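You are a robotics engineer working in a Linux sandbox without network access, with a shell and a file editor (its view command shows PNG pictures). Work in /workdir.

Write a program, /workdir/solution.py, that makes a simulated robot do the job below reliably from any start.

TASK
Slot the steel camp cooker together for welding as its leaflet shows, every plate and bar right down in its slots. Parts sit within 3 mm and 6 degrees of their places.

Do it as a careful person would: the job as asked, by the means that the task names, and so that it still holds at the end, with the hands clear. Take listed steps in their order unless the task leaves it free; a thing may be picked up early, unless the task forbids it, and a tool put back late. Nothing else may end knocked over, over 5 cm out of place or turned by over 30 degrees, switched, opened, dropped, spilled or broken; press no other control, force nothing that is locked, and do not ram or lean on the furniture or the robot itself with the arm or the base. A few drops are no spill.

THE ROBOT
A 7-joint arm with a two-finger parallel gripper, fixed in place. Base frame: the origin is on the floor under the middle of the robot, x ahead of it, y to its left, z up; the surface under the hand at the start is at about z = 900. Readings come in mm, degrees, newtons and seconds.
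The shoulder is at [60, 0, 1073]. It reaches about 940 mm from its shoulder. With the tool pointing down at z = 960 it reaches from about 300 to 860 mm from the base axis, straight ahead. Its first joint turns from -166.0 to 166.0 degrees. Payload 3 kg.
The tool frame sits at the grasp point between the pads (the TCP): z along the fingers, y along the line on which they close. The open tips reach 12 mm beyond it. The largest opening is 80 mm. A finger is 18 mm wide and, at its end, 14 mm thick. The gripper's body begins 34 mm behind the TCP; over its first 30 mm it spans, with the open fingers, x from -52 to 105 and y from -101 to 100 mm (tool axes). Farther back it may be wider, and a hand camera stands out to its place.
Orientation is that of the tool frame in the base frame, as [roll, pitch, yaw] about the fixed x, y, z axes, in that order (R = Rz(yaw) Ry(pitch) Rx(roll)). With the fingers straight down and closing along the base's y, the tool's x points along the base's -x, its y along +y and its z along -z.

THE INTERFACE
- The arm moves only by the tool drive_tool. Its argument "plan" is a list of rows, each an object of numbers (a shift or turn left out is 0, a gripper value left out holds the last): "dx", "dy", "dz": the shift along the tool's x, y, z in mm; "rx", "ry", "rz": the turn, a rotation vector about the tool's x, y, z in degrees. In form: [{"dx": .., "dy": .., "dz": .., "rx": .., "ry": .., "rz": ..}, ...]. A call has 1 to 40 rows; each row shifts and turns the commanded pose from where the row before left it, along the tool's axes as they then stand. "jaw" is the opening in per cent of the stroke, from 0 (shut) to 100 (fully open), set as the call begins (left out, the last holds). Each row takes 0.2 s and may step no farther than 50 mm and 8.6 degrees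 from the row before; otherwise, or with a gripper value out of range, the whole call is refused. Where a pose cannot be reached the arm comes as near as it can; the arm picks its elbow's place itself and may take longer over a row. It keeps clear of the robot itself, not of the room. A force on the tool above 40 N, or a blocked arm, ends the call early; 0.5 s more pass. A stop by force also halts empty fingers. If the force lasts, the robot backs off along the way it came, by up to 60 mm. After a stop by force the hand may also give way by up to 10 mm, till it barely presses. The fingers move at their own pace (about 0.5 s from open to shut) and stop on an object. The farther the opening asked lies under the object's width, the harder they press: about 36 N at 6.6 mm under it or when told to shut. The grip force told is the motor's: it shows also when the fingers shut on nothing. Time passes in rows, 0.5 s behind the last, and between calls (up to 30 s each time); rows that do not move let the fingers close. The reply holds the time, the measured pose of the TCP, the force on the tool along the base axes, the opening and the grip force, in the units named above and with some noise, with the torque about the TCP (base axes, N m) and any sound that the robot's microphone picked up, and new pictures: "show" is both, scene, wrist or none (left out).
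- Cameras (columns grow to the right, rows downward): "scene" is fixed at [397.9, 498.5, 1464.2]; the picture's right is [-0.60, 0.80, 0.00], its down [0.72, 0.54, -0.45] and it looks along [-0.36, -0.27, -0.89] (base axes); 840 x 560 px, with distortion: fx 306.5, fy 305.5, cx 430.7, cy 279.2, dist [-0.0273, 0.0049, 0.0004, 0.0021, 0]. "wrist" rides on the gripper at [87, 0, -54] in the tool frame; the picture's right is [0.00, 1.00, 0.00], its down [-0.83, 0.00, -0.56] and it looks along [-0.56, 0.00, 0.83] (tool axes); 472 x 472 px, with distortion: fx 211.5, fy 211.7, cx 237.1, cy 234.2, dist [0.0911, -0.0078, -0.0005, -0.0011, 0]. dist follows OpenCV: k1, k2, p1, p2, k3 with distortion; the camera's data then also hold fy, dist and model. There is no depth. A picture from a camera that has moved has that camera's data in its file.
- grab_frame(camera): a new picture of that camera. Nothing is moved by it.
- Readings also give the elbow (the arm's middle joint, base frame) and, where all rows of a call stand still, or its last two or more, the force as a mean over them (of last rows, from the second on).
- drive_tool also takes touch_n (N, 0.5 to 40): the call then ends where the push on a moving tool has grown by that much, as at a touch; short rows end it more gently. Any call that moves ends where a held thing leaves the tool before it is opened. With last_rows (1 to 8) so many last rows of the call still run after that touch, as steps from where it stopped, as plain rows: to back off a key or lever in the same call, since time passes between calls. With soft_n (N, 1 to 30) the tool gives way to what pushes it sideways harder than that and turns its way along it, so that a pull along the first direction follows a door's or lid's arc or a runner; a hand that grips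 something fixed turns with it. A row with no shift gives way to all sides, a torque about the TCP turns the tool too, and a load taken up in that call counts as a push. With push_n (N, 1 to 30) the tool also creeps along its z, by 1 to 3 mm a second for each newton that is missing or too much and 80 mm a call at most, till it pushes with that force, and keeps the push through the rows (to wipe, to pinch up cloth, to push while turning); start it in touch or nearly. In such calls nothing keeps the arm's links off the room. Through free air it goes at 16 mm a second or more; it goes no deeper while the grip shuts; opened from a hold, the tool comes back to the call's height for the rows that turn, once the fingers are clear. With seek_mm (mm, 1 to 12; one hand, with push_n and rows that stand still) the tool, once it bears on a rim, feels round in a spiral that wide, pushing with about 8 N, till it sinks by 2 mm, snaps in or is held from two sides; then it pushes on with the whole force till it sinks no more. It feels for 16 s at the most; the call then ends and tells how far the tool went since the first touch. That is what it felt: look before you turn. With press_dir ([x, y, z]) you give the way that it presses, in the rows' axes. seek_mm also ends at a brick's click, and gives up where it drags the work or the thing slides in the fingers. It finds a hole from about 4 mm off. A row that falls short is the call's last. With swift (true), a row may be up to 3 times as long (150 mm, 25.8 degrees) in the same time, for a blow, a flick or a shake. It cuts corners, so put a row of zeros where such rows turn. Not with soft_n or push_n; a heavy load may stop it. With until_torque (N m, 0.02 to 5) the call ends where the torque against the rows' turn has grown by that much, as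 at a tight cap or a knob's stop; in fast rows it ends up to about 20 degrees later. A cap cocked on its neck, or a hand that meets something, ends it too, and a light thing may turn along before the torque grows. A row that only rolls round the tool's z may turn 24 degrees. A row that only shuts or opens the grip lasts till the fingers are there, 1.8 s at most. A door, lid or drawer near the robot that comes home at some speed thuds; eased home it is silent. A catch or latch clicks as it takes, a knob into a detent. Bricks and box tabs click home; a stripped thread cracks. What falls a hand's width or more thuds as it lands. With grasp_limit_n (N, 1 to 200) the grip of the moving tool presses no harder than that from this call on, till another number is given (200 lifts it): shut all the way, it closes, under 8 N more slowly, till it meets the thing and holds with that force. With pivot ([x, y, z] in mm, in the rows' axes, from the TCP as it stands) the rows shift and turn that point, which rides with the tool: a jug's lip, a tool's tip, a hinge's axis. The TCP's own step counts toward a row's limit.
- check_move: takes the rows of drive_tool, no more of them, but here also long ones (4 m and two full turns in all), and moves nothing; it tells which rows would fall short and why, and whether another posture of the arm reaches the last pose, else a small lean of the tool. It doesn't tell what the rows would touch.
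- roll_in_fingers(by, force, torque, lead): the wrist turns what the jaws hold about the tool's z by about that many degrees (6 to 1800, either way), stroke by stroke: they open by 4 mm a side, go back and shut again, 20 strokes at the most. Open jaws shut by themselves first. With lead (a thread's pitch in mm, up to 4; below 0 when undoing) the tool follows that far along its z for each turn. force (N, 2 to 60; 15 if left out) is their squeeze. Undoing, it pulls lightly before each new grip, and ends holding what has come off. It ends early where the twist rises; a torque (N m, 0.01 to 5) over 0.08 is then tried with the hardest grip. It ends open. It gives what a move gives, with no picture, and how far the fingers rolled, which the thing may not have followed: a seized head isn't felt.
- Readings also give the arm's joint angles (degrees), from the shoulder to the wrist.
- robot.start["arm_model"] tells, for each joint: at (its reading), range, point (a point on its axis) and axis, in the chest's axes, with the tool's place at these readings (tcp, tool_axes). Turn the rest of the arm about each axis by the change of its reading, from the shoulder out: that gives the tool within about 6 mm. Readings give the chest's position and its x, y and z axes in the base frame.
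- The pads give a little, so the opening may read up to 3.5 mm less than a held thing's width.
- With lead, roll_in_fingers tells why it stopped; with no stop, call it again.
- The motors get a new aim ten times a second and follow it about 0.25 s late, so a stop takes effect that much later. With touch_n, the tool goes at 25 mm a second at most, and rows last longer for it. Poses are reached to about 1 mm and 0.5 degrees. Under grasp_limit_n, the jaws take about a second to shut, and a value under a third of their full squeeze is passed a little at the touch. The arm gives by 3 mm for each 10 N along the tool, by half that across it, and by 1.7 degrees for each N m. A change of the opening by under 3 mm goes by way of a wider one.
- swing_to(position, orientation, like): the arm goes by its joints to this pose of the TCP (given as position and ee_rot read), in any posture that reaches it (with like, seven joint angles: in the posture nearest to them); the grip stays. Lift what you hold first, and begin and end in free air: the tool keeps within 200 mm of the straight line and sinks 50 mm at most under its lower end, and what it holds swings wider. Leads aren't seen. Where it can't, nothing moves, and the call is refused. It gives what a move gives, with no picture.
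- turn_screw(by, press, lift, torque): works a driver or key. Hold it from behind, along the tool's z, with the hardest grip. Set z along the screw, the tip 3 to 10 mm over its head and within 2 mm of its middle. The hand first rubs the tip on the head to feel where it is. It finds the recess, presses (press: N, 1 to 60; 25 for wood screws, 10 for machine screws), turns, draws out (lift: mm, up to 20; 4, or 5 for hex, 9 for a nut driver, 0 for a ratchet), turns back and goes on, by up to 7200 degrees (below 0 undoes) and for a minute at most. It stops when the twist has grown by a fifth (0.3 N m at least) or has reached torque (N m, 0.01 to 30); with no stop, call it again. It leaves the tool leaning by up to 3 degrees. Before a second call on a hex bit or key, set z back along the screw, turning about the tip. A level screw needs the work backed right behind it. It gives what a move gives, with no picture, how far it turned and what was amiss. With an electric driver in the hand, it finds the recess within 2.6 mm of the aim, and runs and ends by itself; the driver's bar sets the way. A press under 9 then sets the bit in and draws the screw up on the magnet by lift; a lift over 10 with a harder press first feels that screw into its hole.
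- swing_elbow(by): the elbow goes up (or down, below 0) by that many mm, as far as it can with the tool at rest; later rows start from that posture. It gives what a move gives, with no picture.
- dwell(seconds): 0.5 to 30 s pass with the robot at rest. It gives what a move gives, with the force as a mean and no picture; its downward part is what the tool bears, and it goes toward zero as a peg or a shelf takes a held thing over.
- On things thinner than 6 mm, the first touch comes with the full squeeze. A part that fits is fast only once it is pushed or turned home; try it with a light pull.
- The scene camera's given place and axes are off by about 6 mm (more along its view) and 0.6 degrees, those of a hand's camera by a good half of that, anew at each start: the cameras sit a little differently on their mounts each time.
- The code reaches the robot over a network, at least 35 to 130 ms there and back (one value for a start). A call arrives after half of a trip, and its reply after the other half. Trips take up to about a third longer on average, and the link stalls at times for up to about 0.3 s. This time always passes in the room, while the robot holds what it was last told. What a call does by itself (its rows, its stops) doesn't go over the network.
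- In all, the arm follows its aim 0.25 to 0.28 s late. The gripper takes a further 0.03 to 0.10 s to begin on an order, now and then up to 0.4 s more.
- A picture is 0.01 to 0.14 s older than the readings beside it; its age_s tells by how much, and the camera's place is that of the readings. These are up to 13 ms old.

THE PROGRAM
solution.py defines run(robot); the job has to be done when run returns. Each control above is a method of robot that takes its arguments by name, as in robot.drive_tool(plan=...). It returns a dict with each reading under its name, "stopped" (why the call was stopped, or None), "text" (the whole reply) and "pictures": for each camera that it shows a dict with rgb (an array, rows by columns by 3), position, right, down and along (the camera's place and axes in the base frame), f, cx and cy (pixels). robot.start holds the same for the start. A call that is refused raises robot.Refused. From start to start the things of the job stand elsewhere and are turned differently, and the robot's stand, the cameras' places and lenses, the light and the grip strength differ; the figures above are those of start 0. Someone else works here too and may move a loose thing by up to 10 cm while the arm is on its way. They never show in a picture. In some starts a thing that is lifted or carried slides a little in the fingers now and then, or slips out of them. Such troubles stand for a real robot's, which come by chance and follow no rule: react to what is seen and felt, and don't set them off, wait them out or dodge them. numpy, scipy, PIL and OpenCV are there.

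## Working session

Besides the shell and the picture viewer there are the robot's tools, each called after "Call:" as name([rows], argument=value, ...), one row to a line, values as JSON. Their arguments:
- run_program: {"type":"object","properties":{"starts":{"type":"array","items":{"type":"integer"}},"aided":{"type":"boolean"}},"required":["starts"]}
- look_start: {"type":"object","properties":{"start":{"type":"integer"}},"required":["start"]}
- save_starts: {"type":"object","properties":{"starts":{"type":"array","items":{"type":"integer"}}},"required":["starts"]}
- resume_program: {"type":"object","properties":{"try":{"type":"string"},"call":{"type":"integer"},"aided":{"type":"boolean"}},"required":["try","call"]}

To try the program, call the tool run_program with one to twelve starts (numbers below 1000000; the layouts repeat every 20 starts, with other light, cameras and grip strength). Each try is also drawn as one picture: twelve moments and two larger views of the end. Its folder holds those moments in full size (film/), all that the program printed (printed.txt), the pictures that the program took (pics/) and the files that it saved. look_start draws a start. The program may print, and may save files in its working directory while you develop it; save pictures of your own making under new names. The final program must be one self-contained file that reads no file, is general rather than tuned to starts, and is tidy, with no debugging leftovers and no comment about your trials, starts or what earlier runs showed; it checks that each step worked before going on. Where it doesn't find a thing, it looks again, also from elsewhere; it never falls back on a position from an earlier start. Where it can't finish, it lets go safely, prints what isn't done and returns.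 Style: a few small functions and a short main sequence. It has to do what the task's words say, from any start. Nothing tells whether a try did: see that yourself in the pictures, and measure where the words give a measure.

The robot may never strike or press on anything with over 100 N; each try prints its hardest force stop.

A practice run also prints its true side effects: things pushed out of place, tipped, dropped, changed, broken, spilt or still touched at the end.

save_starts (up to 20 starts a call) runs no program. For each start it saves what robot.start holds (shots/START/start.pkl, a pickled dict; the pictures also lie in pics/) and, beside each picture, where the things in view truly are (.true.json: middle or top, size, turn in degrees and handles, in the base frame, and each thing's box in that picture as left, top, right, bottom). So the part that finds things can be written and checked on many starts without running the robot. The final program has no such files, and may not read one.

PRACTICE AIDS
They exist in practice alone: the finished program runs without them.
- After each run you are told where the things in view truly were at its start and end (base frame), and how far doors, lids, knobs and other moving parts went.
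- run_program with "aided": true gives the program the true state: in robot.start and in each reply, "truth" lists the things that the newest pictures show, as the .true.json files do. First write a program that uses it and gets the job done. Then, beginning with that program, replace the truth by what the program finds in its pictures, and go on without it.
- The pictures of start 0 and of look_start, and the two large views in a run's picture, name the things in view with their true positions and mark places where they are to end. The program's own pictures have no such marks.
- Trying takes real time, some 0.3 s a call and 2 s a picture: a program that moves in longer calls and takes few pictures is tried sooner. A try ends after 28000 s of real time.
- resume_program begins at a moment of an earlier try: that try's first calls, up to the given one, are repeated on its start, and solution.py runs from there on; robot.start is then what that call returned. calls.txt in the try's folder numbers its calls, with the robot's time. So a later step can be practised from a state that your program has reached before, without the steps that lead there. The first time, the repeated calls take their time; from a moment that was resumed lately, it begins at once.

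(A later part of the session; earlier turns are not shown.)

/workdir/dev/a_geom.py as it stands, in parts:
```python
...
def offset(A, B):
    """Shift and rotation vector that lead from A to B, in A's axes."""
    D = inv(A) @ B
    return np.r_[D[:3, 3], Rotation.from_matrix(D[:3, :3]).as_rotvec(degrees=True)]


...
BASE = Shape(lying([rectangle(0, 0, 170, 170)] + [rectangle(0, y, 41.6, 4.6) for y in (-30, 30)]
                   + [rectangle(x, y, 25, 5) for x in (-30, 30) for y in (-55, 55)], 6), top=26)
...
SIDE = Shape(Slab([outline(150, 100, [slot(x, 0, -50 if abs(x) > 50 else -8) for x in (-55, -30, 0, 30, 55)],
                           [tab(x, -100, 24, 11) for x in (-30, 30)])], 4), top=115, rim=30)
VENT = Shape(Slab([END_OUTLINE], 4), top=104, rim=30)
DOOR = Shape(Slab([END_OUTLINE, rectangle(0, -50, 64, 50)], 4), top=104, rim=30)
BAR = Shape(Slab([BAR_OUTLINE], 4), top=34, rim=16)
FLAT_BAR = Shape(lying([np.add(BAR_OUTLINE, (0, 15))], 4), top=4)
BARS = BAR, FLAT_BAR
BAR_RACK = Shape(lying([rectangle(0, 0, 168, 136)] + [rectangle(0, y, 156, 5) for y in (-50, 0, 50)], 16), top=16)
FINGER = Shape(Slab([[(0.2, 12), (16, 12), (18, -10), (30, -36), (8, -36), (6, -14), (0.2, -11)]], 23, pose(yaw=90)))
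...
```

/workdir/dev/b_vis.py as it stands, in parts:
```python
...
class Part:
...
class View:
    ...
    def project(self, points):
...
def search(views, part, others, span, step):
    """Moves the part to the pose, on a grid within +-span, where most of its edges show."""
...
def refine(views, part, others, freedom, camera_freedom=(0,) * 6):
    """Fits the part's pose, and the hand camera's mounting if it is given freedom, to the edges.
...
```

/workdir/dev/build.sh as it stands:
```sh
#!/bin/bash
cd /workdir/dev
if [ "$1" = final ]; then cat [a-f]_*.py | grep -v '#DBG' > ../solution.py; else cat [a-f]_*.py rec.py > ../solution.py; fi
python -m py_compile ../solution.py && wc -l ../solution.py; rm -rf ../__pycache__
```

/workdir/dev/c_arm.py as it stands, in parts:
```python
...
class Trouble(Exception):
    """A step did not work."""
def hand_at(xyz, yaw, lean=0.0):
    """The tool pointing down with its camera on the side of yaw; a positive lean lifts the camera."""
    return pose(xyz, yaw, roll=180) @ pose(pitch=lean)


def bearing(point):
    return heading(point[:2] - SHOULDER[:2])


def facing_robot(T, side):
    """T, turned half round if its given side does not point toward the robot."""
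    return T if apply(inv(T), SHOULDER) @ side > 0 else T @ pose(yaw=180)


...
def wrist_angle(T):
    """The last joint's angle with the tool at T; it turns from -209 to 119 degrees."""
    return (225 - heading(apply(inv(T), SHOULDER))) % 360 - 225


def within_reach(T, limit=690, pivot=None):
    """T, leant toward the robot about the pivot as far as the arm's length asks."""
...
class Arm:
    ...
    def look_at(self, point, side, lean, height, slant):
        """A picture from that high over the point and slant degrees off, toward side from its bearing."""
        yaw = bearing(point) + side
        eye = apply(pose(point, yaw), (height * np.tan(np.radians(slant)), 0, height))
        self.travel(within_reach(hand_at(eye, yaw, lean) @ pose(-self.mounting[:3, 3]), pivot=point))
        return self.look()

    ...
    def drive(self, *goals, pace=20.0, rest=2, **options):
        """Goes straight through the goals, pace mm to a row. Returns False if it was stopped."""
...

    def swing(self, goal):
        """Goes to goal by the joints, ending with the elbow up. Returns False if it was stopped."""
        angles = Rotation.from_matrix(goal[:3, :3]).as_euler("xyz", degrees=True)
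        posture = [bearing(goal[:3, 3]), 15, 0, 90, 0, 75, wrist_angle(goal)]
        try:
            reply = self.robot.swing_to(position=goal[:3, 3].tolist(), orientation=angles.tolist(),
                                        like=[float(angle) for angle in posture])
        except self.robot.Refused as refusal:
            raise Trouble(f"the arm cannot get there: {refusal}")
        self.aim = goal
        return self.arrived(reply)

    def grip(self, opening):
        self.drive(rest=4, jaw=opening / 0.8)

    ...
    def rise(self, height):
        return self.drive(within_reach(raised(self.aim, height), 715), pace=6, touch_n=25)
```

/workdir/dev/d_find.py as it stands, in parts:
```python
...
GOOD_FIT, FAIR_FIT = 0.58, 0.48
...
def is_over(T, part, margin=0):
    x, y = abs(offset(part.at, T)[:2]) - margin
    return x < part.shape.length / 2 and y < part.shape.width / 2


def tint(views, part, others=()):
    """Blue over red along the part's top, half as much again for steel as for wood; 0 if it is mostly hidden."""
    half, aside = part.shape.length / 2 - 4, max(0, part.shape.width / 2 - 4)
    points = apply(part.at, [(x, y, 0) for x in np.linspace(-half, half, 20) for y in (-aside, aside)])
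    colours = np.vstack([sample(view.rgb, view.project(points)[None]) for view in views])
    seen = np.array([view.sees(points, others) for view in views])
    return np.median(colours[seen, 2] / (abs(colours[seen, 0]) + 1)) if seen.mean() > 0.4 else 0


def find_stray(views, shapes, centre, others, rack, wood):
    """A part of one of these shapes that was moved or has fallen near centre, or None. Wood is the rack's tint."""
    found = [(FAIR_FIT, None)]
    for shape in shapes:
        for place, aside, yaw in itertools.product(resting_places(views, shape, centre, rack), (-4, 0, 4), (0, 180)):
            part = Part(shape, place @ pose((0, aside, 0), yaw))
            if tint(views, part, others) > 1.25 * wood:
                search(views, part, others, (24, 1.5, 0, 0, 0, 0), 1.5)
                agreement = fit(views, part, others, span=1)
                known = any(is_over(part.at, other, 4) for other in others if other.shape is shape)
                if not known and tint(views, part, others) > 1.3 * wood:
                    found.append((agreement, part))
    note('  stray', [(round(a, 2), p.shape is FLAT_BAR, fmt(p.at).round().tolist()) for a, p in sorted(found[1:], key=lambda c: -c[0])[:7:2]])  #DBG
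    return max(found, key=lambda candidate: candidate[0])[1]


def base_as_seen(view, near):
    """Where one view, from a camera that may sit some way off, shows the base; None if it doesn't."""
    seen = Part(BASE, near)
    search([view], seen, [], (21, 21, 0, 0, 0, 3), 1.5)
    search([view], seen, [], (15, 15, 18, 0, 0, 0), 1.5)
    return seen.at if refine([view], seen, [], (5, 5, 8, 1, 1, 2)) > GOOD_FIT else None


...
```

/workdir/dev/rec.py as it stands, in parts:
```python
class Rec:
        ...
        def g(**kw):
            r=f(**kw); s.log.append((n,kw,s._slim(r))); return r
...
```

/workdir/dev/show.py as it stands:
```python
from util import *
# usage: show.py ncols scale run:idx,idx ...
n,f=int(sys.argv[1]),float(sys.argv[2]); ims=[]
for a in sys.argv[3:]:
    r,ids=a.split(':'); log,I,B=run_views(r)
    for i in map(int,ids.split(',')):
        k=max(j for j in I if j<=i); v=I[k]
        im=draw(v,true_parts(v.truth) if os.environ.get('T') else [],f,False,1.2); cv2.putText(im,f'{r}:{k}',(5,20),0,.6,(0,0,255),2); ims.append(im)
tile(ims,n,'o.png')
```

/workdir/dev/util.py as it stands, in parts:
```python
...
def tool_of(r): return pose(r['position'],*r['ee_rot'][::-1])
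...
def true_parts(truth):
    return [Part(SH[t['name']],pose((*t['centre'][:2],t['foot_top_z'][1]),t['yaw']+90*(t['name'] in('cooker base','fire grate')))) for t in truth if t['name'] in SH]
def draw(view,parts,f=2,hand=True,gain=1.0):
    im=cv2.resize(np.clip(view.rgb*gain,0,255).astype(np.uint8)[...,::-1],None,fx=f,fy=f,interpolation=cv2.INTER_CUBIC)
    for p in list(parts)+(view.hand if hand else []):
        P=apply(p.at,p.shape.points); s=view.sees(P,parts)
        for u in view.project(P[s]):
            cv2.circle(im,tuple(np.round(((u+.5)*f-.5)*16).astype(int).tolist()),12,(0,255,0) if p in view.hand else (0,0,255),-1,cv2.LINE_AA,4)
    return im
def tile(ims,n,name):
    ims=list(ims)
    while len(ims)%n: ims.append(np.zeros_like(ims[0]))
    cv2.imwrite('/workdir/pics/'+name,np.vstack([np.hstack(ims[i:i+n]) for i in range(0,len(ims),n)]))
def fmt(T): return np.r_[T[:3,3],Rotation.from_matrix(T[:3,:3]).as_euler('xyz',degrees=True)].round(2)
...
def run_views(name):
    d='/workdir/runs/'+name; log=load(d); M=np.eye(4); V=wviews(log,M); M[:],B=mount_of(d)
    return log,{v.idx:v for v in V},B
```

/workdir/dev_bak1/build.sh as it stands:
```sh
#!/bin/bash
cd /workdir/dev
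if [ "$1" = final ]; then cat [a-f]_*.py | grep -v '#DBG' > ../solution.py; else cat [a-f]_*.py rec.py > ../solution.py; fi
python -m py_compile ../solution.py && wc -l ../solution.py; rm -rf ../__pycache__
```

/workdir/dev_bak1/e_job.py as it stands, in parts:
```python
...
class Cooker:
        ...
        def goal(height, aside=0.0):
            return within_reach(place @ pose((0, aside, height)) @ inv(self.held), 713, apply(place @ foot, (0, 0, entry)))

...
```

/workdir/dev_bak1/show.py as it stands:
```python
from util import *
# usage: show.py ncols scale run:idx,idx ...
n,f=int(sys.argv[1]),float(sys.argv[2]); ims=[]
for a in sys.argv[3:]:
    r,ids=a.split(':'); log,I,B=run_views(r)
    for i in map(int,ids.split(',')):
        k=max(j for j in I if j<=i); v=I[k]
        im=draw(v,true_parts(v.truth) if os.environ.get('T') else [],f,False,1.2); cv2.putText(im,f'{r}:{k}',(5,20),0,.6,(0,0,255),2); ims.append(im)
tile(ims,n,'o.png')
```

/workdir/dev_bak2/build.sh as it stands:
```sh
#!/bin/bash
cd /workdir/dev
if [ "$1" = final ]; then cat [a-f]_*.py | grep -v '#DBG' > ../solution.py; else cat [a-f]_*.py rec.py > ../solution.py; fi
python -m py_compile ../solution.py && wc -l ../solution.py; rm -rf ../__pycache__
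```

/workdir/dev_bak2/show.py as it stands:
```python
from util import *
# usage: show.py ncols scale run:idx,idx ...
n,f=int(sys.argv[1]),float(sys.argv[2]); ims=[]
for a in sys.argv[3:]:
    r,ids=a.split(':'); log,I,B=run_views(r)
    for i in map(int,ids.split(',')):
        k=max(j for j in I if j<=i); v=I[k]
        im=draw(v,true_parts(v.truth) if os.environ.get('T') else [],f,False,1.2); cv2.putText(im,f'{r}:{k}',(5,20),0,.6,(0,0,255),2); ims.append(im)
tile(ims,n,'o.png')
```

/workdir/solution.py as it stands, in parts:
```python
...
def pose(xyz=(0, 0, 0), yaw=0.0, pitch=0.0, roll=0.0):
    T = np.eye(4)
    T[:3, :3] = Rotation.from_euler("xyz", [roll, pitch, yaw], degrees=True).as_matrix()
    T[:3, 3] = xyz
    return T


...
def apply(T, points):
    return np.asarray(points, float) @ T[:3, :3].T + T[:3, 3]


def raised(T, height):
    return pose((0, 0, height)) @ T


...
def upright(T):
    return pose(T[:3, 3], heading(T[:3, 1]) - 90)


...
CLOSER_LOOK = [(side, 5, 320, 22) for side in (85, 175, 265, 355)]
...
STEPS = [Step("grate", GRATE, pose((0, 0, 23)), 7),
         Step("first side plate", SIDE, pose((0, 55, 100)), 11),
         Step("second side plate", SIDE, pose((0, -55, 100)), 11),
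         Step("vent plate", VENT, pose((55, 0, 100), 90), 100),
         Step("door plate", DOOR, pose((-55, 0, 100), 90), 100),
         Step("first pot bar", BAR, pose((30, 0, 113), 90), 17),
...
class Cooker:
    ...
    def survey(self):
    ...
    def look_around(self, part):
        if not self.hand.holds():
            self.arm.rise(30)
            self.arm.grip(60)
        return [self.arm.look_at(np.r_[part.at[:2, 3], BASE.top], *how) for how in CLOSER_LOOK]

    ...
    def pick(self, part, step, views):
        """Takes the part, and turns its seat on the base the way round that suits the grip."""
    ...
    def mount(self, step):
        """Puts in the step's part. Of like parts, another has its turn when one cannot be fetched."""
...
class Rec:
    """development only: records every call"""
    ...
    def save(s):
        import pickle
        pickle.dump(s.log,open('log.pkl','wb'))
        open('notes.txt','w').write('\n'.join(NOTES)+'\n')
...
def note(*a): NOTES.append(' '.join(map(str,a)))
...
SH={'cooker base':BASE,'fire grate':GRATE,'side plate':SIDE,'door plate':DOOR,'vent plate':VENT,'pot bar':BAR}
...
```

```bash
cd /workdir/dev; python - <<'EOF'
s=open('c_arm.py').read()
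s=s.replace('''    def swing(self, goal):
        """Goes to goal by the joints, ending with the elbow up. Returns False if it was stopped."""''','''    def swing(self, goal, splits=2):
        """Goes to goal by the joints, in halves if need be, with the elbow up. Returns False if it was stopped."""''')
s=s.replace('''            raise Trouble(f"the arm cannot get there: {refusal}")
''','''            if not splits:
                raise Trouble(f"the arm cannot get there: {refusal}")
            middle = (self.aim[:3, 3] + goal[:3, 3]) / 2 + (0, 0, 30)
            turn = (wrist_angle(self.aim) + wrist_angle(goal)) / 2
            halfway = within_reach(hand_at(middle, bearing(middle) + 180 - turn))
            note('  split swing')  #DBG
            return self.swing(halfway, splits - 1) and self.swing(goal, splits - 1)
''')
open('c_arm.py','w').write(s)
EOF
cat > x_plate.py <<'EOF'

# harness: lets each plate go over its slot, to see how plates land
def run(robot):
    robot = Rec(robot); c = Cooker(Arm(robot)); arm = c.arm
    try:
        c.survey(); rng = np.random.default_rng(int(abs(arm.mounting[0, 3]) * 1000))
        for step in STEPS[1:5]:
            part = next(p for p in c.loose if p.shape is step.shape); home = facing_robot(upright(part.at), (0, 1, 0))
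            for i in range(3):
                try:
                    c.pick(part, step, []); h = rng.uniform(0, 170); at = part.at
                    arm.rise(30); arm.drive(within_reach(raised(arm.aim, h), 705), rest=0); arm.grip(7.5); c.hand.part = None; arm.grip(0)
                    arm.rise(60); arm.grip(60); arm.look_at(np.r_[at[:2, 3], 926], *CLOSER_LOOK[1])
                    t = min([t for t in arm.now['truth'] if SH.get(t['name']) is part.shape], key=lambda t: norm(t['centre'] - at[:3, 3]))
                    o = apply(inv(home), t['centre']) + (0, 0, part.shape.height / 2)
                    print(step.name, 'lift', round(h + 30), o.round(), 'tilt', t.get('tilt'), t.get('foot_top_z'), len(robot.log))
                    if abs(o[2]) > 1.5 or abs(o[1]) > 2:
                        c.look_around(part); return
                    part.at = at @ pose((apply(inv(at), t['centre'])[0], 0, 0))
                except Trouble as trouble:
                    print(trouble); return
            c.mount(step)
    finally:
        robot.save()
EOF
./build.sh; cat x_plate.py >> ../solution.py
```

```text
1076 ../solution.py
```

Call:
run_program(starts=[40,41,42,43,45,47,49,53], aided=true)

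```text
start 40: the program ran to its end; ended at 132 s after 76 calls; force stops 0; side effects: none; picture: runs/017_start40/film.png
truly, at the start (base frame, mm): cooker base middle [438.0, 383.0, 913.0], turned 128.0 degrees; fire grate middle [424.0, 135.0, 915.0], turned -143.0 degrees; side plate middle [196.0, 408.0, 960.0], turned -45.0 degrees; side plate middle [238.0, 450.0, 960.0], turned -45.0 degrees; door plate middle [281.0, 493.0, 954.0], turned -45.0 degrees; vent plate middle [323.0, 535.0, 954.0], turned -45.0 degrees; pot bar middle [532.0, 192.0, 919.0], turned -45.0 degrees; pot bar middle [567.0, 228.0, 919.0], turned -45.0 degrees; pot bar middle [603.0, 263.0, 919.0], turned -45.0 degrees; cooker leaflet middle [665.0, 606.0, 1220.0], turned -46.0 degrees
truly, at the end (base frame, mm): cooker base middle [438.0, 383.0, 913.0], turned 128.0 degrees; fire grate middle [424.0, 135.0, 915.0], turned -143.0 degrees; side plate middle [218.0, 431.0, 977.0], turned -45.0 degrees; side plate middle [240.0, 452.0, 960.0], turned -45.0 degrees; door plate middle [281.0, 493.0, 954.0], turned -45.0 degrees; vent plate middle [323.0, 535.0, 954.0], turned -45.0 degrees; pot bar middle [532.0, 192.0, 919.0], turned -45.0 degrees; pot bar middle [567.0, 228.0, 919.0], turned -45.0 degrees; pot bar middle [603.0, 263.0, 919.0], turned -45.0 degrees
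truly, parts that move: left workbench drawer slides from 0 (shut) to 415 (open) mm: 0 at the start, 0 to 0 on the way, 0 at the end
first side plate lift 124 [ -0. -31.  18.] tilt 36 [931.0, 1023.0] 59

start 41: the program ran to its end; ended at 197 s after 118 calls; force stops 0; side effects: none; picture: runs/017_start41/film.png
truly, at the start (base frame, mm): cooker base middle [396.0, 414.0, 913.0], turned 53.0 degrees; fire grate middle [641.0, 188.0, 915.0], turned 121.0 degrees; side plate middle [267.0, 549.0, 960.0], turned -45.0 degrees; side plate middle [309.0, 592.0, 960.0], turned -45.0 degrees; door plate middle [352.0, 634.0, 954.0], turned -45.0 degrees; vent plate middle [394.0, 677.0, 954.0], turned -45.0 degrees; pot bar middle [603.0, 334.0, 919.0], turned -45.0 degrees; pot bar middle [638.0, 369.0, 919.0], turned -45.0 degrees; pot bar middle [673.0, 404.0, 919.0], turned -45.0 degrees
truly, at the end (base frame, mm): cooker base middle [396.0, 414.0, 913.0], turned 53.0 degrees; fire grate middle [641.0, 188.0, 915.0], turned 121.0 degrees; side plate middle [281.0, 587.0, 981.0], turned -45.0 degrees; side plate middle [310.0, 593.0, 960.0], turned -45.0 degrees; door plate middle [352.0, 634.0, 954.0], turned -45.0 degrees; vent plate middle [394.0, 677.0, 954.0], turned -45.0 degrees; pot bar middle [603.0, 334.0, 919.0], turned -45.0 degrees; pot bar middle [638.0, 369.0, 919.0], turned -45.0 degrees
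first side plate lift 152 [2. 0. 0.] tilt 0 [904.0, 1015.0] 59
first side plate lift 126 [-2.  0.  0.] tilt 0 [904.0, 1015.0] 80
first side plate lift 98 [ 16. -36.  21.] tilt 35 [934.0, 1028.0] 101

start 42: the program ran to its end; ended at 187 s after 108 calls; force stops 0; side effects: none; picture: runs/017_start42/film.png
truly, at the start (base frame, mm): cooker base middle [425.0, 438.0, 913.0], turned -137.0 degrees; fire grate middle [369.0, 170.0, 915.0], turned -3.0 degrees; side plate middle [161.0, 443.0, 960.0], turned -45.0 degrees; side plate middle [203.0, 486.0, 960.0], turned -45.0 degrees; door plate middle [245.0, 528.0, 954.0], turned -45.0 degrees; vent plate middle [288.0, 571.0, 954.0], turned -45.0 degrees; pot bar middle [496.0, 228.0, 919.0], turned -45.0 degrees; pot bar middle [532.0, 263.0, 919.0], turned -45.0 degrees; pot bar middle [567.0, 298.0, 919.0], turned -45.0 degrees; cooker leaflet middle [628.0, 635.0, 1220.0], turned -45.0 degrees
truly, at the end (base frame, mm): cooker base middle [425.0, 438.0, 913.0], turned -137.0 degrees; fire grate middle [369.0, 170.0, 915.0], turned -3.0 degrees; side plate middle [95.0, 376.0, 902.0], turned -45.0 degrees; side plate middle [203.0, 486.0, 960.0], turned -45.0 degrees; door plate middle [245.0, 528.0, 954.0], turned -45.0 degrees; vent plate middle [288.0, 571.0, 954.0], turned -45.0 degrees; pot bar middle [496.0, 228.0, 919.0], turned -45.0 degrees; pot bar middle [532.0, 263.0, 919.0], turned -45.0 degrees; pot bar middle [567.0, 298.0, 919.0], turned -45.0 degrees
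first side plate lift 189 [ -0. -60.   1.] tilt 0 [904.0, 1015.0] 91

start 43: the program ran to its end; ended at 137 s after 76 calls; force stops 0; side effects: none; picture: runs/017_start43/film.png
truly, at the start (base frame, mm): cooker base middle [430.0, 418.0, 913.0], turned -47.0 degrees; fire grate middle [457.0, 192.0, 915.0], turned 102.0 degrees; side plate middle [196.0, 479.0, 960.0], turned -45.0 degrees; side plate middle [238.0, 521.0, 960.0], turned -45.0 degrees; door plate middle [281.0, 564.0, 954.0], turned -45.0 degrees; vent plate middle [323.0, 606.0, 954.0], turned -45.0 degrees; pot bar middle [532.0, 263.0, 919.0], turned -45.0 degrees; pot bar middle [567.0, 298.0, 919.0], turned -45.0 degrees; pot bar middle [603.0, 334.0, 919.0], turned -45.0 degrees
truly, at the end (base frame, mm): cooker base middle [430.0, 418.0, 913.0], turned -47.0 degrees; fire grate middle [457.0, 192.0, 915.0], turned 102.0 degrees; side plate middle [188.0, 470.0, 982.0], turned -45.0 degrees; side plate middle [238.0, 521.0, 960.0], turned -45.0 degrees; door plate middle [281.0, 564.0, 954.0], turned -45.0 degrees; vent plate middle [323.0, 606.0, 954.0], turned -45.0 degrees; pot bar middle [532.0, 263.0, 919.0], turned -45.0 degrees; pot bar middle [567.0, 298.0, 919.0], turned -45.0 degrees; pot bar middle [603.0, 334.0, 919.0], turned -45.0 degrees
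first side plate lift 178 [-1. 12. 22.] tilt 13 [927.0, 1036.0] 59

start 45: the program ran to its end; ended at 197 s after 118 calls; force stops 0; side effects: none; picture: runs/017_start45/film.png
truly, at the start (base frame, mm): cooker base middle [550.0, 486.0, 913.0], turned -126.0 degrees; fire grate middle [556.0, 226.0, 915.0], turned -140.0 degrees; side plate middle [302.0, 514.0, 960.0], turned -45.0 degrees; side plate middle [344.0, 556.0, 960.0], turned -45.0 degrees; door plate middle [387.0, 599.0, 954.0], turned -45.0 degrees; vent plate middle [429.0, 641.0, 954.0], turned -45.0 degrees; pot bar middle [638.0, 298.0, 919.0], turned -45.0 degrees; pot bar middle [673.0, 334.0, 919.0], turned -45.0 degrees; pot bar middle [709.0, 369.0, 919.0], turned -45.0 degrees; burnt brush block middle [709.0, 79.0, 914.0], turned -45.0 degrees
truly, at the end (base frame, mm): cooker base middle [550.0, 486.0, 913.0], turned -126.0 degrees; fire grate middle [556.0, 226.0, 915.0], turned -140.0 degrees; side plate middle [238.0, 451.0, 902.0], turned -45.0 degrees; side plate middle [344.0, 556.0, 960.0], turned -45.0 degrees; door plate middle [387.0, 599.0, 954.0], turned -45.0 degrees; vent plate middle [429.0, 641.0, 954.0], turned -45.0 degrees; pot bar middle [638.0, 298.0, 919.0], turned -45.0 degrees
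first side plate lift 96 [-1. -1.  0.] tilt 0 [904.0, 1015.0] 59
first side plate lift 39 [1. 0. 0.] tilt 0 [904.0, 1015.0] 80
first side plate lift 187 [  0. -59.   0.] tilt 0 [904.0, 1015.0] 101

start 47: the program ran to its end; ended at 164 s after 97 calls; force stops 0; side effects: none; picture: runs/017_start47/film.png
truly, at the start (base frame, mm): cooker base middle [433.0, 373.0, 913.0], turned -52.0 degrees; fire grate middle [447.0, 150.0, 915.0], turned -36.0 degrees; side plate middle [231.0, 443.0, 960.0], turned -45.0 degrees; side plate middle [274.0, 486.0, 960.0], turned -45.0 degrees; door plate middle [316.0, 528.0, 954.0], turned -45.0 degrees; vent plate middle [359.0, 571.0, 954.0], turned -45.0 degrees; pot bar middle [567.0, 228.0, 919.0], turned -45.0 degrees; pot bar middle [603.0, 263.0, 919.0], turned -45.0 degrees; pot bar middle [638.0, 298.0, 919.0], turned -45.0 degrees; knurled lock nut middle [726.0, 97.0, 1021.0], turned -45.0 degrees; new grinding disc middle [726.0, 97.0, 1011.0], turned -45.0 degrees; burnt brush block middle [638.0, 8.0, 914.0], turned -45.0 degrees; clogged dust filter middle [680.0, -34.0, 914.0], turned -45.0 degrees; cover knob middle [870.0, -47.0, 1002.0], turned -45.0 degrees; service cover middle [870.0, -47.0, 982.0], turned -45.0 degrees
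truly, at the end (base frame, mm): cooker base middle [433.0, 373.0, 913.0], turned -52.0 degrees; fire grate middle [447.0, 150.0, 915.0], turned -36.0 degrees; side plate middle [230.0, 444.0, 966.0], turned -45.0 degrees; side plate middle [274.0, 486.0, 960.0], turned -45.0 degrees; door plate middle [316.0, 528.0, 954.0], turned -45.0 degrees; vent plate middle [359.0, 571.0, 954.0], turned -45.0 degrees; pot bar middle [567.0, 228.0, 919.0], turned -45.0 degrees; pot bar middle [603.0, 263.0, 919.0], turned -45.0 degrees; pot bar middle [638.0, 298.0, 919.0], turned -45.0 degrees
first side plate lift 51 [-0.  0.  1.] tilt 0 [904.0, 1015.0] 59
first side plate lift 93 [1. 0. 7.] tilt 10 [898.0, 1033.0] 80

start 49: the program ran to its end; ended at 136 s after 76 calls; force stops 0; side effects: none; picture: runs/017_start49/film.png
truly, at the start (base frame, mm): cooker base middle [453.0, 386.0, 913.0], turned -52.0 degrees; fire grate middle [493.0, 135.0, 915.0], turned 110.0 degrees; side plate middle [231.0, 443.0, 960.0], turned -45.0 degrees; side plate middle [274.0, 486.0, 960.0], turned -45.0 degrees; door plate middle [316.0, 528.0, 954.0], turned -45.0 degrees; vent plate middle [359.0, 571.0, 954.0], turned -45.0 degrees; pot bar middle [567.0, 228.0, 919.0], turned -45.0 degrees; pot bar middle [603.0, 263.0, 919.0], turned -45.0 degrees; pot bar middle [638.0, 298.0, 919.0], turned -45.0 degrees; knurled lock nut middle [726.0, 97.0, 1021.0], turned -45.0 degrees; new grinding disc middle [726.0, 97.0, 1011.0], turned -45.0 degrees
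truly, at the end (base frame, mm): cooker base middle [453.0, 386.0, 913.0], turned -52.0 degrees; fire grate middle [493.0, 135.0, 915.0], turned 110.0 degrees; side plate middle [233.0, 442.0, 966.0], turned -45.0 degrees; side plate middle [274.0, 486.0, 960.0], turned -45.0 degrees; door plate middle [316.0, 528.0, 954.0], turned -45.0 degrees; vent plate middle [359.0, 571.0, 954.0], turned -45.0 degrees; pot bar middle [567.0, 228.0, 919.0], turned -45.0 degrees; pot bar middle [603.0, 263.0, 919.0], turned -45.0 degrees; pot bar middle [638.0, 298.0, 919.0], turned -45.0 degrees
first side plate lift 54 [-3. -0.  7.] tilt 10 [898.0, 1034.0] 59

start 53: the program ran to its end; ended at 165 s after 97 calls; force stops 0; side effects: none; picture: runs/017_start53/film.png
truly, at the start (base frame, mm): cooker base middle [534.0, -98.0, 913.0], turned -83.0 degrees; fire grate middle [740.0, -58.0, 915.0], turned -111.0 degrees; side plate middle [477.0, 100.0, 960.0], turned -90.0 degrees; side plate middle [537.0, 100.0, 960.0], turned -90.0 degrees; door plate middle [597.0, 100.0, 954.0], turned -90.0 degrees; vent plate middle [657.0, 100.0, 954.0], turned -90.0 degrees; pot bar middle [562.0, -290.0, 919.0], turned -90.0 degrees; pot bar middle [612.0, -290.0, 919.0], turned -90.0 degrees; pot bar middle [662.0, -290.0, 919.0], turned -90.0 degrees
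truly, at the end (base frame, mm): cooker base middle [534.0, -98.0, 913.0], turned -83.0 degrees; fire grate middle [740.0, -58.0, 915.0], turned -111.0 degrees; side plate middle [509.0, 95.0, 977.0], turned -90.0 degrees; side plate middle [539.0, 100.0, 960.0], turned -90.0 degrees; door plate middle [597.0, 100.0, 954.0], turned -90.0 degrees; vent plate middle [657.0, 100.0, 954.0], turned -90.0 degrees; pot bar middle [562.0, -290.0, 919.0], turned -90.0 degrees; pot bar middle [612.0, -290.0, 919.0], turned -90.0 degrees; pot bar middle [662.0, -290.0, 919.0], turned -90.0 degrees
first side plate lift 168 [-1.  0.  1.] tilt 0 [904.0, 1015.0] 59
first side plate lift 109 [ -5. -32.  18.] tilt 36 [931.0, 1023.0] 80
```

```bash
cd /workdir/dev; cat > t34.py <<'EOF'
from util import *
def plate_cases():
    for name in ['016_start44']+['017_start%d'%s for s in (40,41,42,43,45,47,49,53)]:
        log,I,B=run_views(name); ks=sorted(I); g=[135,139,143,147] if name[:3]=='016' else ks[-4:]
        vs=[I[k] for k in g]; tr={(t['name'],tuple(t['centre'])):t for v in vs for t in v.truth if t['name'] in SH}
        stray=[t for t in tr.values() if t['name']=='side plate' and t.get('tilt',0)>4][0]
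        others=true_parts([t for t in tr.values() if t is not stray])
        i=[j for j in range(g[0]) if log[j][2].get('opening',99)<8 and log[j][2].get('opening',99)>3][-1]
        yield name,vs,stray,others,upright(tool_of(log[i][2]))
def find_leaning(views, shape, at, others):
    found = []
    for (floor, roll), pitch in itertools.product([(906, 0)] + [(928, r) for r in range(-42, 43, 6)], (0, -9, 9)):
        if pitch and roll: continue
        part = Part(shape, raised(at, floor - at[2, 3]) @ pose(pitch=pitch, roll=roll) @ pose((0, 0, shape.height)))
        search(views, part, others, (21, 6, 6, 0, 0, 0), 1.5)
        search(views, part, others, (1.5, 1.5, 1.5, 3, 3, 3), 1.5)
        found.append((refine(views, part, others, (3,) * 6), part, roll, pitch))
    return sorted(found,key=lambda f:-f[0])
if __name__=='__main__':
  for name,vs,stray,others,at in list(plate_cases())[int(sys.argv[1])::2]:
    t0=time.time(); F=find_leaning(vs,SIDE,at,others)
    print(name,stray['tilt'],f'{time.time()-t0:.0f}s')
    for a,p,r,q in F[:4]: print('    ',round(a,2),(apply(p.at,(0,0,-55.5))-stray['centre']).round(1),fmt(p.at)[3:].round(1),r,q)
EOF
export OMP_NUM_THREADS=1; python t34.py 0 > /tmp/a.txt & python t34.py 1 > /tmp/b.txt; wait; cat /tmp/a.txt /tmp/b.txt
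```

```text
016_start44 25 4s
     0.81 [-0.1 -0.4  0.4] [-25.    0.2 135. ] -24 0
     0.56 [-0.3 -0.6 -0.7] [-28.5   0.3 134.9] -30 0
     0.5 [0.1 0.8 2.1] [-22.7   1.3 134.5] -18 0
     0.45 [-1.2 -0.4 -9.9] [-33.8   1.  135.2] -36 0
017_start41 35 4s
     0.47 [ -5.3  -5.7 -11.5] [ 33.5  -0.1 134.7] 30 0
     0.43 [-1.5 -2.2 -5.6] [ 39.7  -0.2 134.7] 42 0
     0.37 [-4.4 -5.1 -7.6] [ 39.7   0.1 134.8] 36 0
     0.35 [-27.  -46.9  -7.4] [-21.5  -0.3 134.8] -18 0
017_start43 13 4s
     0.75 [0.2 0.7 0.1] [-13.4   0.1 134.8] -12 0
     0.57 [ 0.5  1.2 -1.4] [-14.6  -0.2 135.1] -18 0
     0.48 [ 28.3  29.4 -14.1] [ 33.6  -0.  134.7] 36 0
     0.42 [-3.3 -2.  -7.3] [-22.3   0.1 134.7] -24 0
017_start47 10 4s
     0.88 [ 0.4 -0.  -0.6] [ -0.    9.7 135.3] 0 9
     0.5 [-0.1 -0.5 -0.1] [  0.9   6.  135.9] 0 0
     0.48 [-1.  -0.1  8.4] [ -0.4  10.4 134.8] 0 9
     0.45 [-1.6  2.2 10.1] [  2.2   3.8 134.7] 6 0
017_start53 36 4s
     0.75 [-0.6 -0.3 -0.4] [36.6  0.2 89.9] 36 0
     0.69 [-0.4 -0.2 -0.7] [37.  -0.  89.7] 42 0
     0.57 [-7.  -0.4 -9.1] [36.5  0.2 89.9] 30 0
     0.33 [-47.3   6.2  -2.4] [-19.8  -0.5  90. ] -18 0
017_start40 36 4s
     0.86 [ 0.2 -0.2 -1.3] [ 36.4   0.2 134.7] 36 0
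     0.59 [-1.2 -1.4 -3.2] [ 39.8   0.2 134.7] 42 0
     0.46 [-36.5 -41.3  -4.3] [-24.1   0.5 134.7] -24 0
     0.44 [-41.5 -41.8  -7.2] [-29.9   0.8 134.5] -30 0
017_start42 90 4s
     0.38 [52.  49.3 71. ] [-23.4  -0.2 135. ] -24 0
     0.35 [63.1 58.4 72.3] [-10.9  -1.7 135.1] -12 0
     0.35 [84.1 90.3 66.8] [ 33.7   0.  135. ] 36 0
     0.35 [46.8 43.3 66.1] [-35.4  -0.6 135. ] -36 0
017_start45 90 4s
     0.49 [84.2 84.1 67.1] [ 33.7  -0.7 134.8] 36 0
     0.42 [50.5 54.5 70.9] [-21.8   0.8 134.7] -18 0
     0.41 [83.3 82.9 68.2] [ 31.3  -0.1 134.9] 30 0
     0.4 [44.8 58.  70.9] [-24.2   0.3 134.8] -24 0
017_start49 10 4s
     0.91 [ 0.4 -0.4 -0.6] [ -0.1  10.2 134.8] 0 9
     0.6 [-1.   0.9  9.7] [  1.7   9.9 134.7] 0 9
     0.58 [-1.3 -0.1 -0.8] [  0.9   6.5 134.9] 0 0
     0.47 [-3.2  1.   9.4] [  0.2   3.7 134.6] 0 0
```

```bash
cd /workdir/dev; python - <<'EOF'
s=open('d_find.py').read()
s=s.replace('''def base_as_seen''','''def find_askew(views, part, others):
    """The part, standing or leaning where it was let go or right under that; None if it isn't there."""
    foot, found = upright(part.at) @ pose((0, 0, -part.shape.height)), [(GOOD_FIT, None)]
    guesses = [raised(foot, -drop) for drop in (0, 15, 30)]
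    if part.shape in PLATES:
        guesses += [raised(foot, part.shape.top - part.at[2, 3]) @ pose(pitch=pitch) for pitch in (0, -9, 9)]
        guesses += [raised(foot, part.shape.rim - foot[2, 3]) @ pose(roll=roll) for roll in range(-44, 45, 4)]
    for guess in guesses:
        seen = Part(part.shape, guess @ pose((0, 0, part.shape.height)))
        search(views, seen, others, (24, 9, 7.5, 0, 0, 0), 1.5)
        search(views, seen, others, (1.5, 1.5, 1.5, 3, 3, 3), 1.5)
        agreement = refine(views, seen, others, (3,) * 6)
        if not is_among(seen, others):
            found.append((agreement, seen))
    note('  askew', [(float(round(a, 2)), fmt(p.at).round().tolist()) for a, p in sorted(found[1:], key=lambda c: -c[0])[:2]])  #DBG
    return max(found, key=lambda candidate: candidate[0])[1]


def base_as_seen''')
s=s.replace('''def tint(''','''def is_among(part, others):
    """Whether what was taken for the part is one of the others."""
    return any(is_over(part.at, other, 5) and abs((part.at - other.at)[2, 3]) < 20
               for other in others if other.shape not in (BASE, BAR_RACK))


def tint(''')
s=s.replace('''                known = any(is_over(part.at, other, 4) for other in others if other.shape is shape)
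                if not known and tint''','''                if not is_among(part, others) and tint''')
open('d_find.py','w').write(s)
s=open('a_geom.py').read()
s=s.replace("BARS = BAR, FLAT_BAR\n","PLATES, BARS = (SIDE, VENT, DOOR), (BAR, FLAT_BAR)\n")
open('a_geom.py','w').write(s)
s=open('t34.py').read()
s=s[:s.index('def find_leaning')]+'''
for name,vs,stray,others,at in list(plate_cases())[int(sys.argv[1])::2]:
    t0=time.time(); p=find_askew(vs,Part(SIDE,raised(at,24)),others)
    print(name,stray['tilt'],f'{time.time()-t0:.0f}s',p and (apply(p.at,(0,0,-55.5))-stray['centre']).round(1))
'''
open('t34.py','w').write(s)
EOF
export OMP_NUM_THREADS=1; python t34.py 0 > /tmp/a.txt & python t34.py 1 > /tmp/b.txt; wait; cat /tmp/a.txt /tmp/b.txt
```

```text
  askew [(0.82, [240.0, 454.0, 1032.0, -25.0, 0.0, 135.0]), (0.8, [240.0, 454.0, 1032.0, -25.0, 0.0, 135.0])]
016_start44 25 6s [-0.2 -0.5  0.4]
  askew [(0.42, [305.0, 610.0, 1025.0, 38.0, 1.0, 133.0]), (0.37, [240.0, 526.0, 1025.0, -22.0, -0.0, 135.0])]
017_start41 35 6s None
  askew [(0.78, [179.0, 462.0, 1036.0, -13.0, 0.0, 135.0]), (0.77, [179.0, 462.0, 1036.0, -13.0, 0.0, 135.0])]
017_start43 13 6s [-0.2  0.2  0. ]
  askew [(0.87, [224.0, 451.0, 1020.0, -0.0, 10.0, 135.0]), (0.85, [224.0, 450.0, 1020.0, -0.0, 10.0, 135.0])]
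017_start47 10 6s [ 0.4 -0.  -0.6]
  askew [(0.32, [514.0, 97.0, 1025.0, 23.0, 0.0, 90.0]), (0.32, [514.0, 97.0, 1025.0, 23.0, 0.0, 90.0])]
017_start53 36 6s None
  askew [(0.46, [160.0, 374.0, 1021.0, -26.0, -0.0, 135.0]), (0.44, [165.0, 375.0, 1023.0, -24.0, 1.0, 135.0])]
017_start40 36 6s None
  askew [(0.37, [129.0, 407.0, 1022.0, -26.0, 0.0, 135.0]), (0.37, [172.0, 459.0, 1029.0, 11.0, 0.0, 135.0])]
017_start42 90 6s None
  askew [(0.41, [353.0, 570.0, 1002.0, 46.0, 0.0, 135.0]), (0.4, [299.0, 502.0, 1031.0, -6.0, -1.0, 135.0])]
017_start45 90 6s None
  askew [(0.89, [226.0, 448.0, 1020.0, -0.0, 10.0, 135.0]), (0.56, [228.0, 447.0, 1020.0, 1.0, 7.0, 135.0])]
017_start49 10 6s [ 0.3 -0.4 -0.5]
```

```bash
cd /workdir/dev; python - <<'EOF'
s=open('d_find.py').read()
s=s.replace('''    return any(is_over(part.at, other, 5) and abs((part.at - other.at)[2, 3]) < 20
               for other in others if other.shape not in (BASE, BAR_RACK))
''','''    middle = part.at @ pose((0, 0, -part.shape.height / 2))
    return any(is_over(middle, other, 5) and abs((part.at - other.at)[2, 3]) < 20
               for other in others if other.shape not in (BASE, BAR_RACK))
''')
open('d_find.py','w').write(s)
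EOF
export OMP_NUM_THREADS=1; python t34.py 0 > /tmp/a.txt & python t34.py 1 > /tmp/b.txt; wait; cat /tmp/a.txt /tmp/b.txt | grep -A1 -B1 "3[56] "; python show.py 4 1 017_start41:105,109,113,117
```

```text
  askew [(0.51, [298.0, 603.0, 1016.0, 34.0, -0.0, 135.0]), (0.42, [305.0, 610.0, 1025.0, 38.0, 1.0, 133.0])]
017_start41 35 6s None
  askew [(0.78, [179.0, 462.0, 1036.0, -13.0, 0.0, 135.0]), (0.77, [179.0, 462.0, 1036.0, -13.0, 0.0, 135.0])]
--
  askew [(0.78, [541.0, 95.0, 1021.0, 37.0, 0.0, 90.0]), (0.76, [541.0, 95.0, 1021.0, 37.0, 0.0, 90.0])]
017_start53 36 6s [-0.6 -0.3 -0.5]
  askew [(0.83, [241.0, 454.0, 1020.0, 36.0, 0.0, 135.0]), (0.83, [241.0, 454.0, 1020.0, 36.0, 0.0, 135.0])]
017_start40 36 6s [ 0.2 -0.2 -1.4]
  askew [(0.43, [203.0, 486.0, 1014.0, 34.0, -0.0, 135.0]), (0.38, [203.0, 486.0, 1011.0, 38.0, -1.0, 135.0])]
```

View /workdir/pics/o.png

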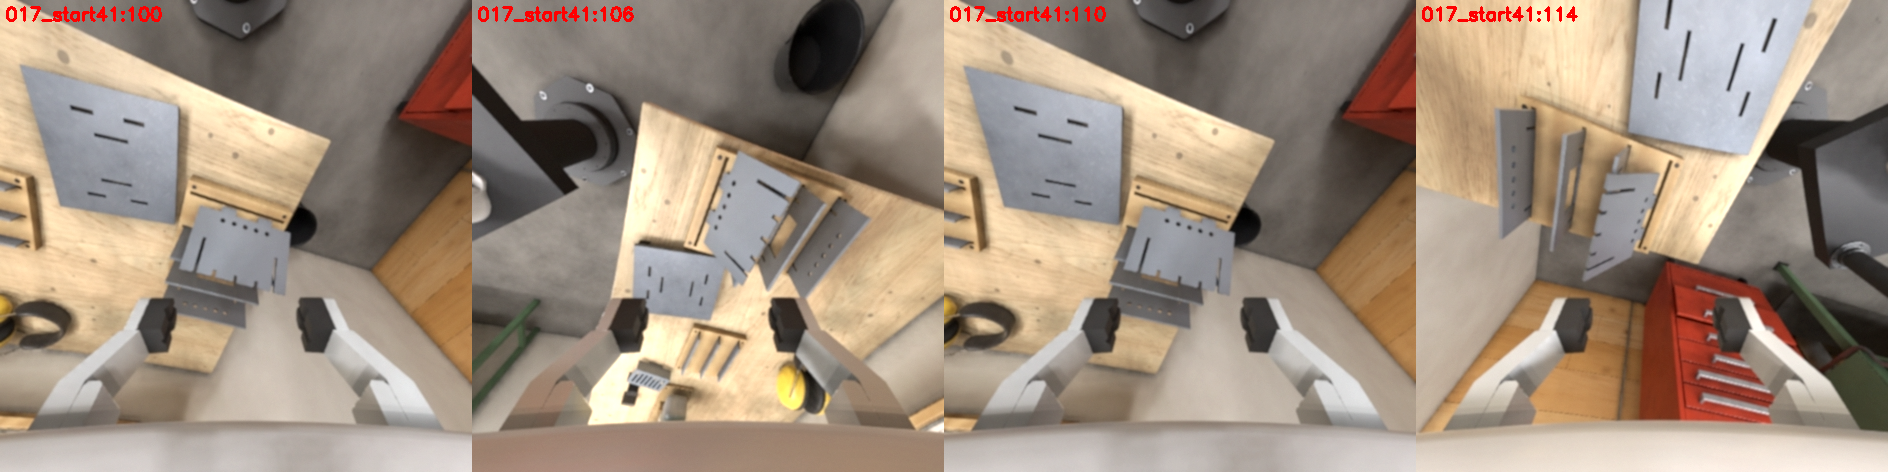

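```bash
cd /workdir/dev; python - <<'EOF'
import sys; sys.argv=['',99]
from t34 import *
for name,vs,stray,others,at in plate_cases():
    if name!='017_start41': continue
    print(stray,fmt(at))
    p=Part(SIDE,pose(stray['centre'],135,0,35)@pose((0,0,55.5))); print(fmt(p.at),fmt(p.at@pose((0,0,-111))))
    print(refine(vs,p,others,(3,)*6),fmt(p.at))
    ims=[]
    for v in vs:
        u=(v.project(np.array(stray['centre']))*2.5).astype(int).clip(230,950); ims+= [draw(v,[p],2.5,False)[u[1]-230:u[1]+230,u[0]-230:u[0]+230]]
    tile(ims,4,'o.png')
    for r in (-32,-36,-40):
        seen=Part(SIDE,raised(at,930-at[2,3])@pose(roll=r)@pose((0,0,111))); print(fmt(seen.at),offset(seen.at,p.at@pose(yaw=180)))
        search(vs, seen, others, (24, 9, 7.5, 0, 0, 0), 1.5); print('  ',fmt(seen.at))
EOF
```

```text
{'name': 'side plate', 'centre': [281.0, 587.0, 981.0], 'size': [150.0, 4.0, 111.0], 'yaw': -45.0, 'tilt': 35, 'foot_top_z': [934.0, 1028.0]} [ 269.   546.6 1089.2    0.     0.   134.3]
[ 303.51  609.51 1026.46   35.     -0.    135.  ] [258.49 564.49 935.54  35.    -0.   135.  ]
0.7338885854724193 [ 303.5   608.79 1026.27   34.65    0.02  134.82]
[ 226.9   505.52 1024.13  -32.      0.    134.3 ] [  20.41 -108.79  -65.46   -0.05   98.6  -149.97]
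   [ 231.41  503.63 1018.25  -32.      0.    134.3 ]
[ 222.3   501.03 1019.8   -36.      0.    134.3 ] [  20.41 -111.7   -73.16   -0.02  103.78 -146.44]
   [ 225.82  500.27 1011.97  -36.      0.    134.3 ]
[ 217.93  496.77 1015.03  -40.      0.    134.3 ] [  20.41 -114.07  -81.04    0.01  108.82 -142.72]
   [ 223.71  496.11 1008.32  -40.      0.    134.3 ]
```

View /workdir/pics/o.png

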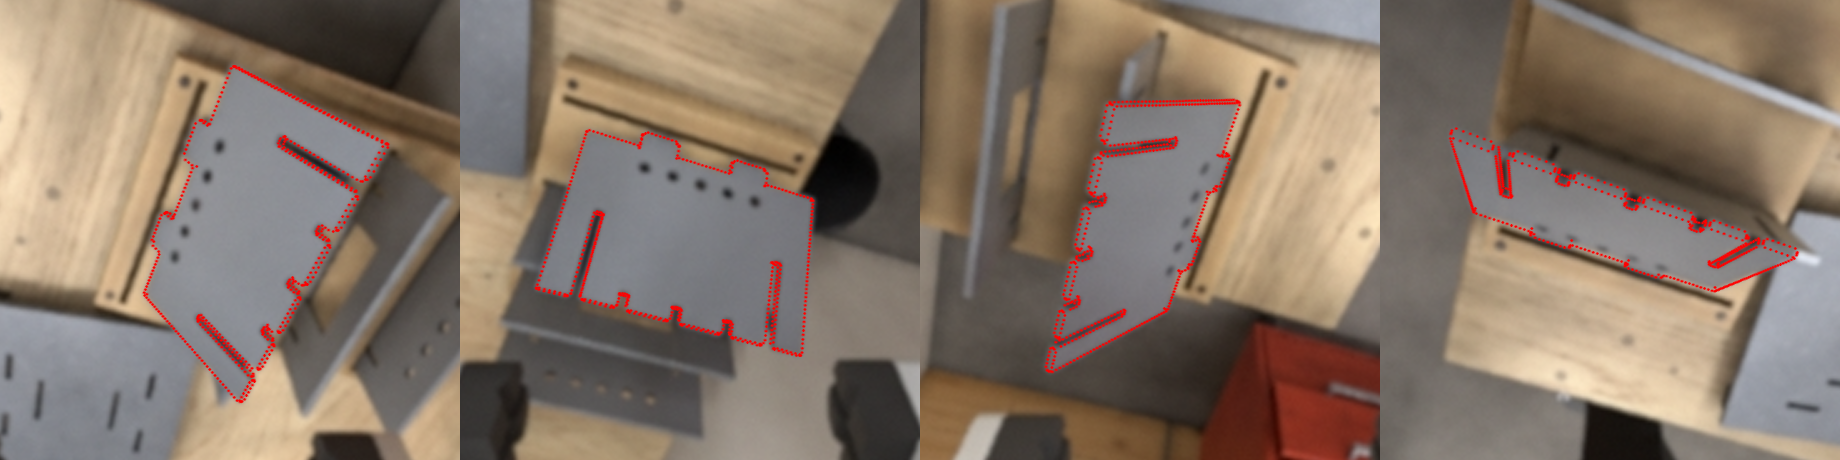

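```bash
cd /workdir/dev; sed -i 's/rim=30)/rim=34)/' a_geom.py; python - <<'EOF'
s=open('d_find.py').read()
s=s.replace('''        search(views, seen, others, (24, 9, 7.5, 0, 0, 0), 1.5)
        search(views, seen, others, (1.5, 1.5, 1.5, 3, 3, 3), 1.5)
''','''        for span in (24, 9, 7.5, 0, 0, 0), (6, 6, 6, 0, 0, 0), (1.5, 1.5, 1.5, 3, 3, 3):
            search(views, seen, others, span, 1.5)
''')
open('d_find.py','w').write(s)
EOF
export OMP_NUM_THREADS=1; python t34.py 0 > /tmp/a.txt & python t34.py 1 > /tmp/b.txt; wait; cat /tmp/a.txt /tmp/b.txt
```

```text
  askew [(0.83, [240.0, 454.0, 1032.0, -25.0, 0.0, 135.0]), (0.78, [240.0, 454.0, 1031.0, -26.0, 0.0, 135.0])]
016_start44 25 8s [-0.2 -0.5  0.4]
  askew [(0.74, [304.0, 609.0, 1026.0, 35.0, 0.0, 135.0]), (0.54, [303.0, 609.0, 1025.0, 38.0, 1.0, 135.0])]
017_start41 35 8s [ 0.1 -0.6 -0.3]
  askew [(0.79, [179.0, 462.0, 1036.0, -13.0, 0.0, 135.0]), (0.77, [179.0, 462.0, 1036.0, -13.0, 0.0, 135.0])]
017_start43 13 8s [-0.2  0.2  0. ]
  askew [(0.9, [224.0, 451.0, 1020.0, -0.0, 10.0, 135.0]), (0.88, [224.0, 450.0, 1020.0, -0.0, 10.0, 135.0])]
017_start47 10 7s [ 0.4 -0.  -0.6]
  askew [(0.79, [541.0, 95.0, 1021.0, 36.0, 0.0, 90.0]), (0.79, [541.0, 95.0, 1021.0, 36.0, 0.0, 90.0])]
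017_start53 36 8s [-0.4 -0.3 -0.7]
  askew [(0.85, [241.0, 454.0, 1020.0, 36.0, 0.0, 135.0]), (0.84, [241.0, 454.0, 1020.0, 36.0, 0.0, 135.0])]
017_start40 36 8s [ 0.2 -0.1 -1.2]
  askew [(0.3, [166.0, 440.0, 1039.0, -1.0, -0.0, 135.0]), (0.29, [202.0, 486.0, 1010.0, 34.0, -6.0, 135.0])]
017_start42 90 7s None
  askew [(0.36, [345.0, 557.0, 1010.0, 38.0, -4.0, 136.0]), (0.35, [344.0, 557.0, 1015.0, 34.0, -3.0, 135.0])]
017_start45 90 7s None
  askew [(0.9, [226.0, 448.0, 1020.0, -0.0, 10.0, 135.0]), (0.75, [227.0, 448.0, 1020.0, 0.0, 9.0, 135.0])]
017_start49 10 7s [ 0.3 -0.4 -0.5]
```

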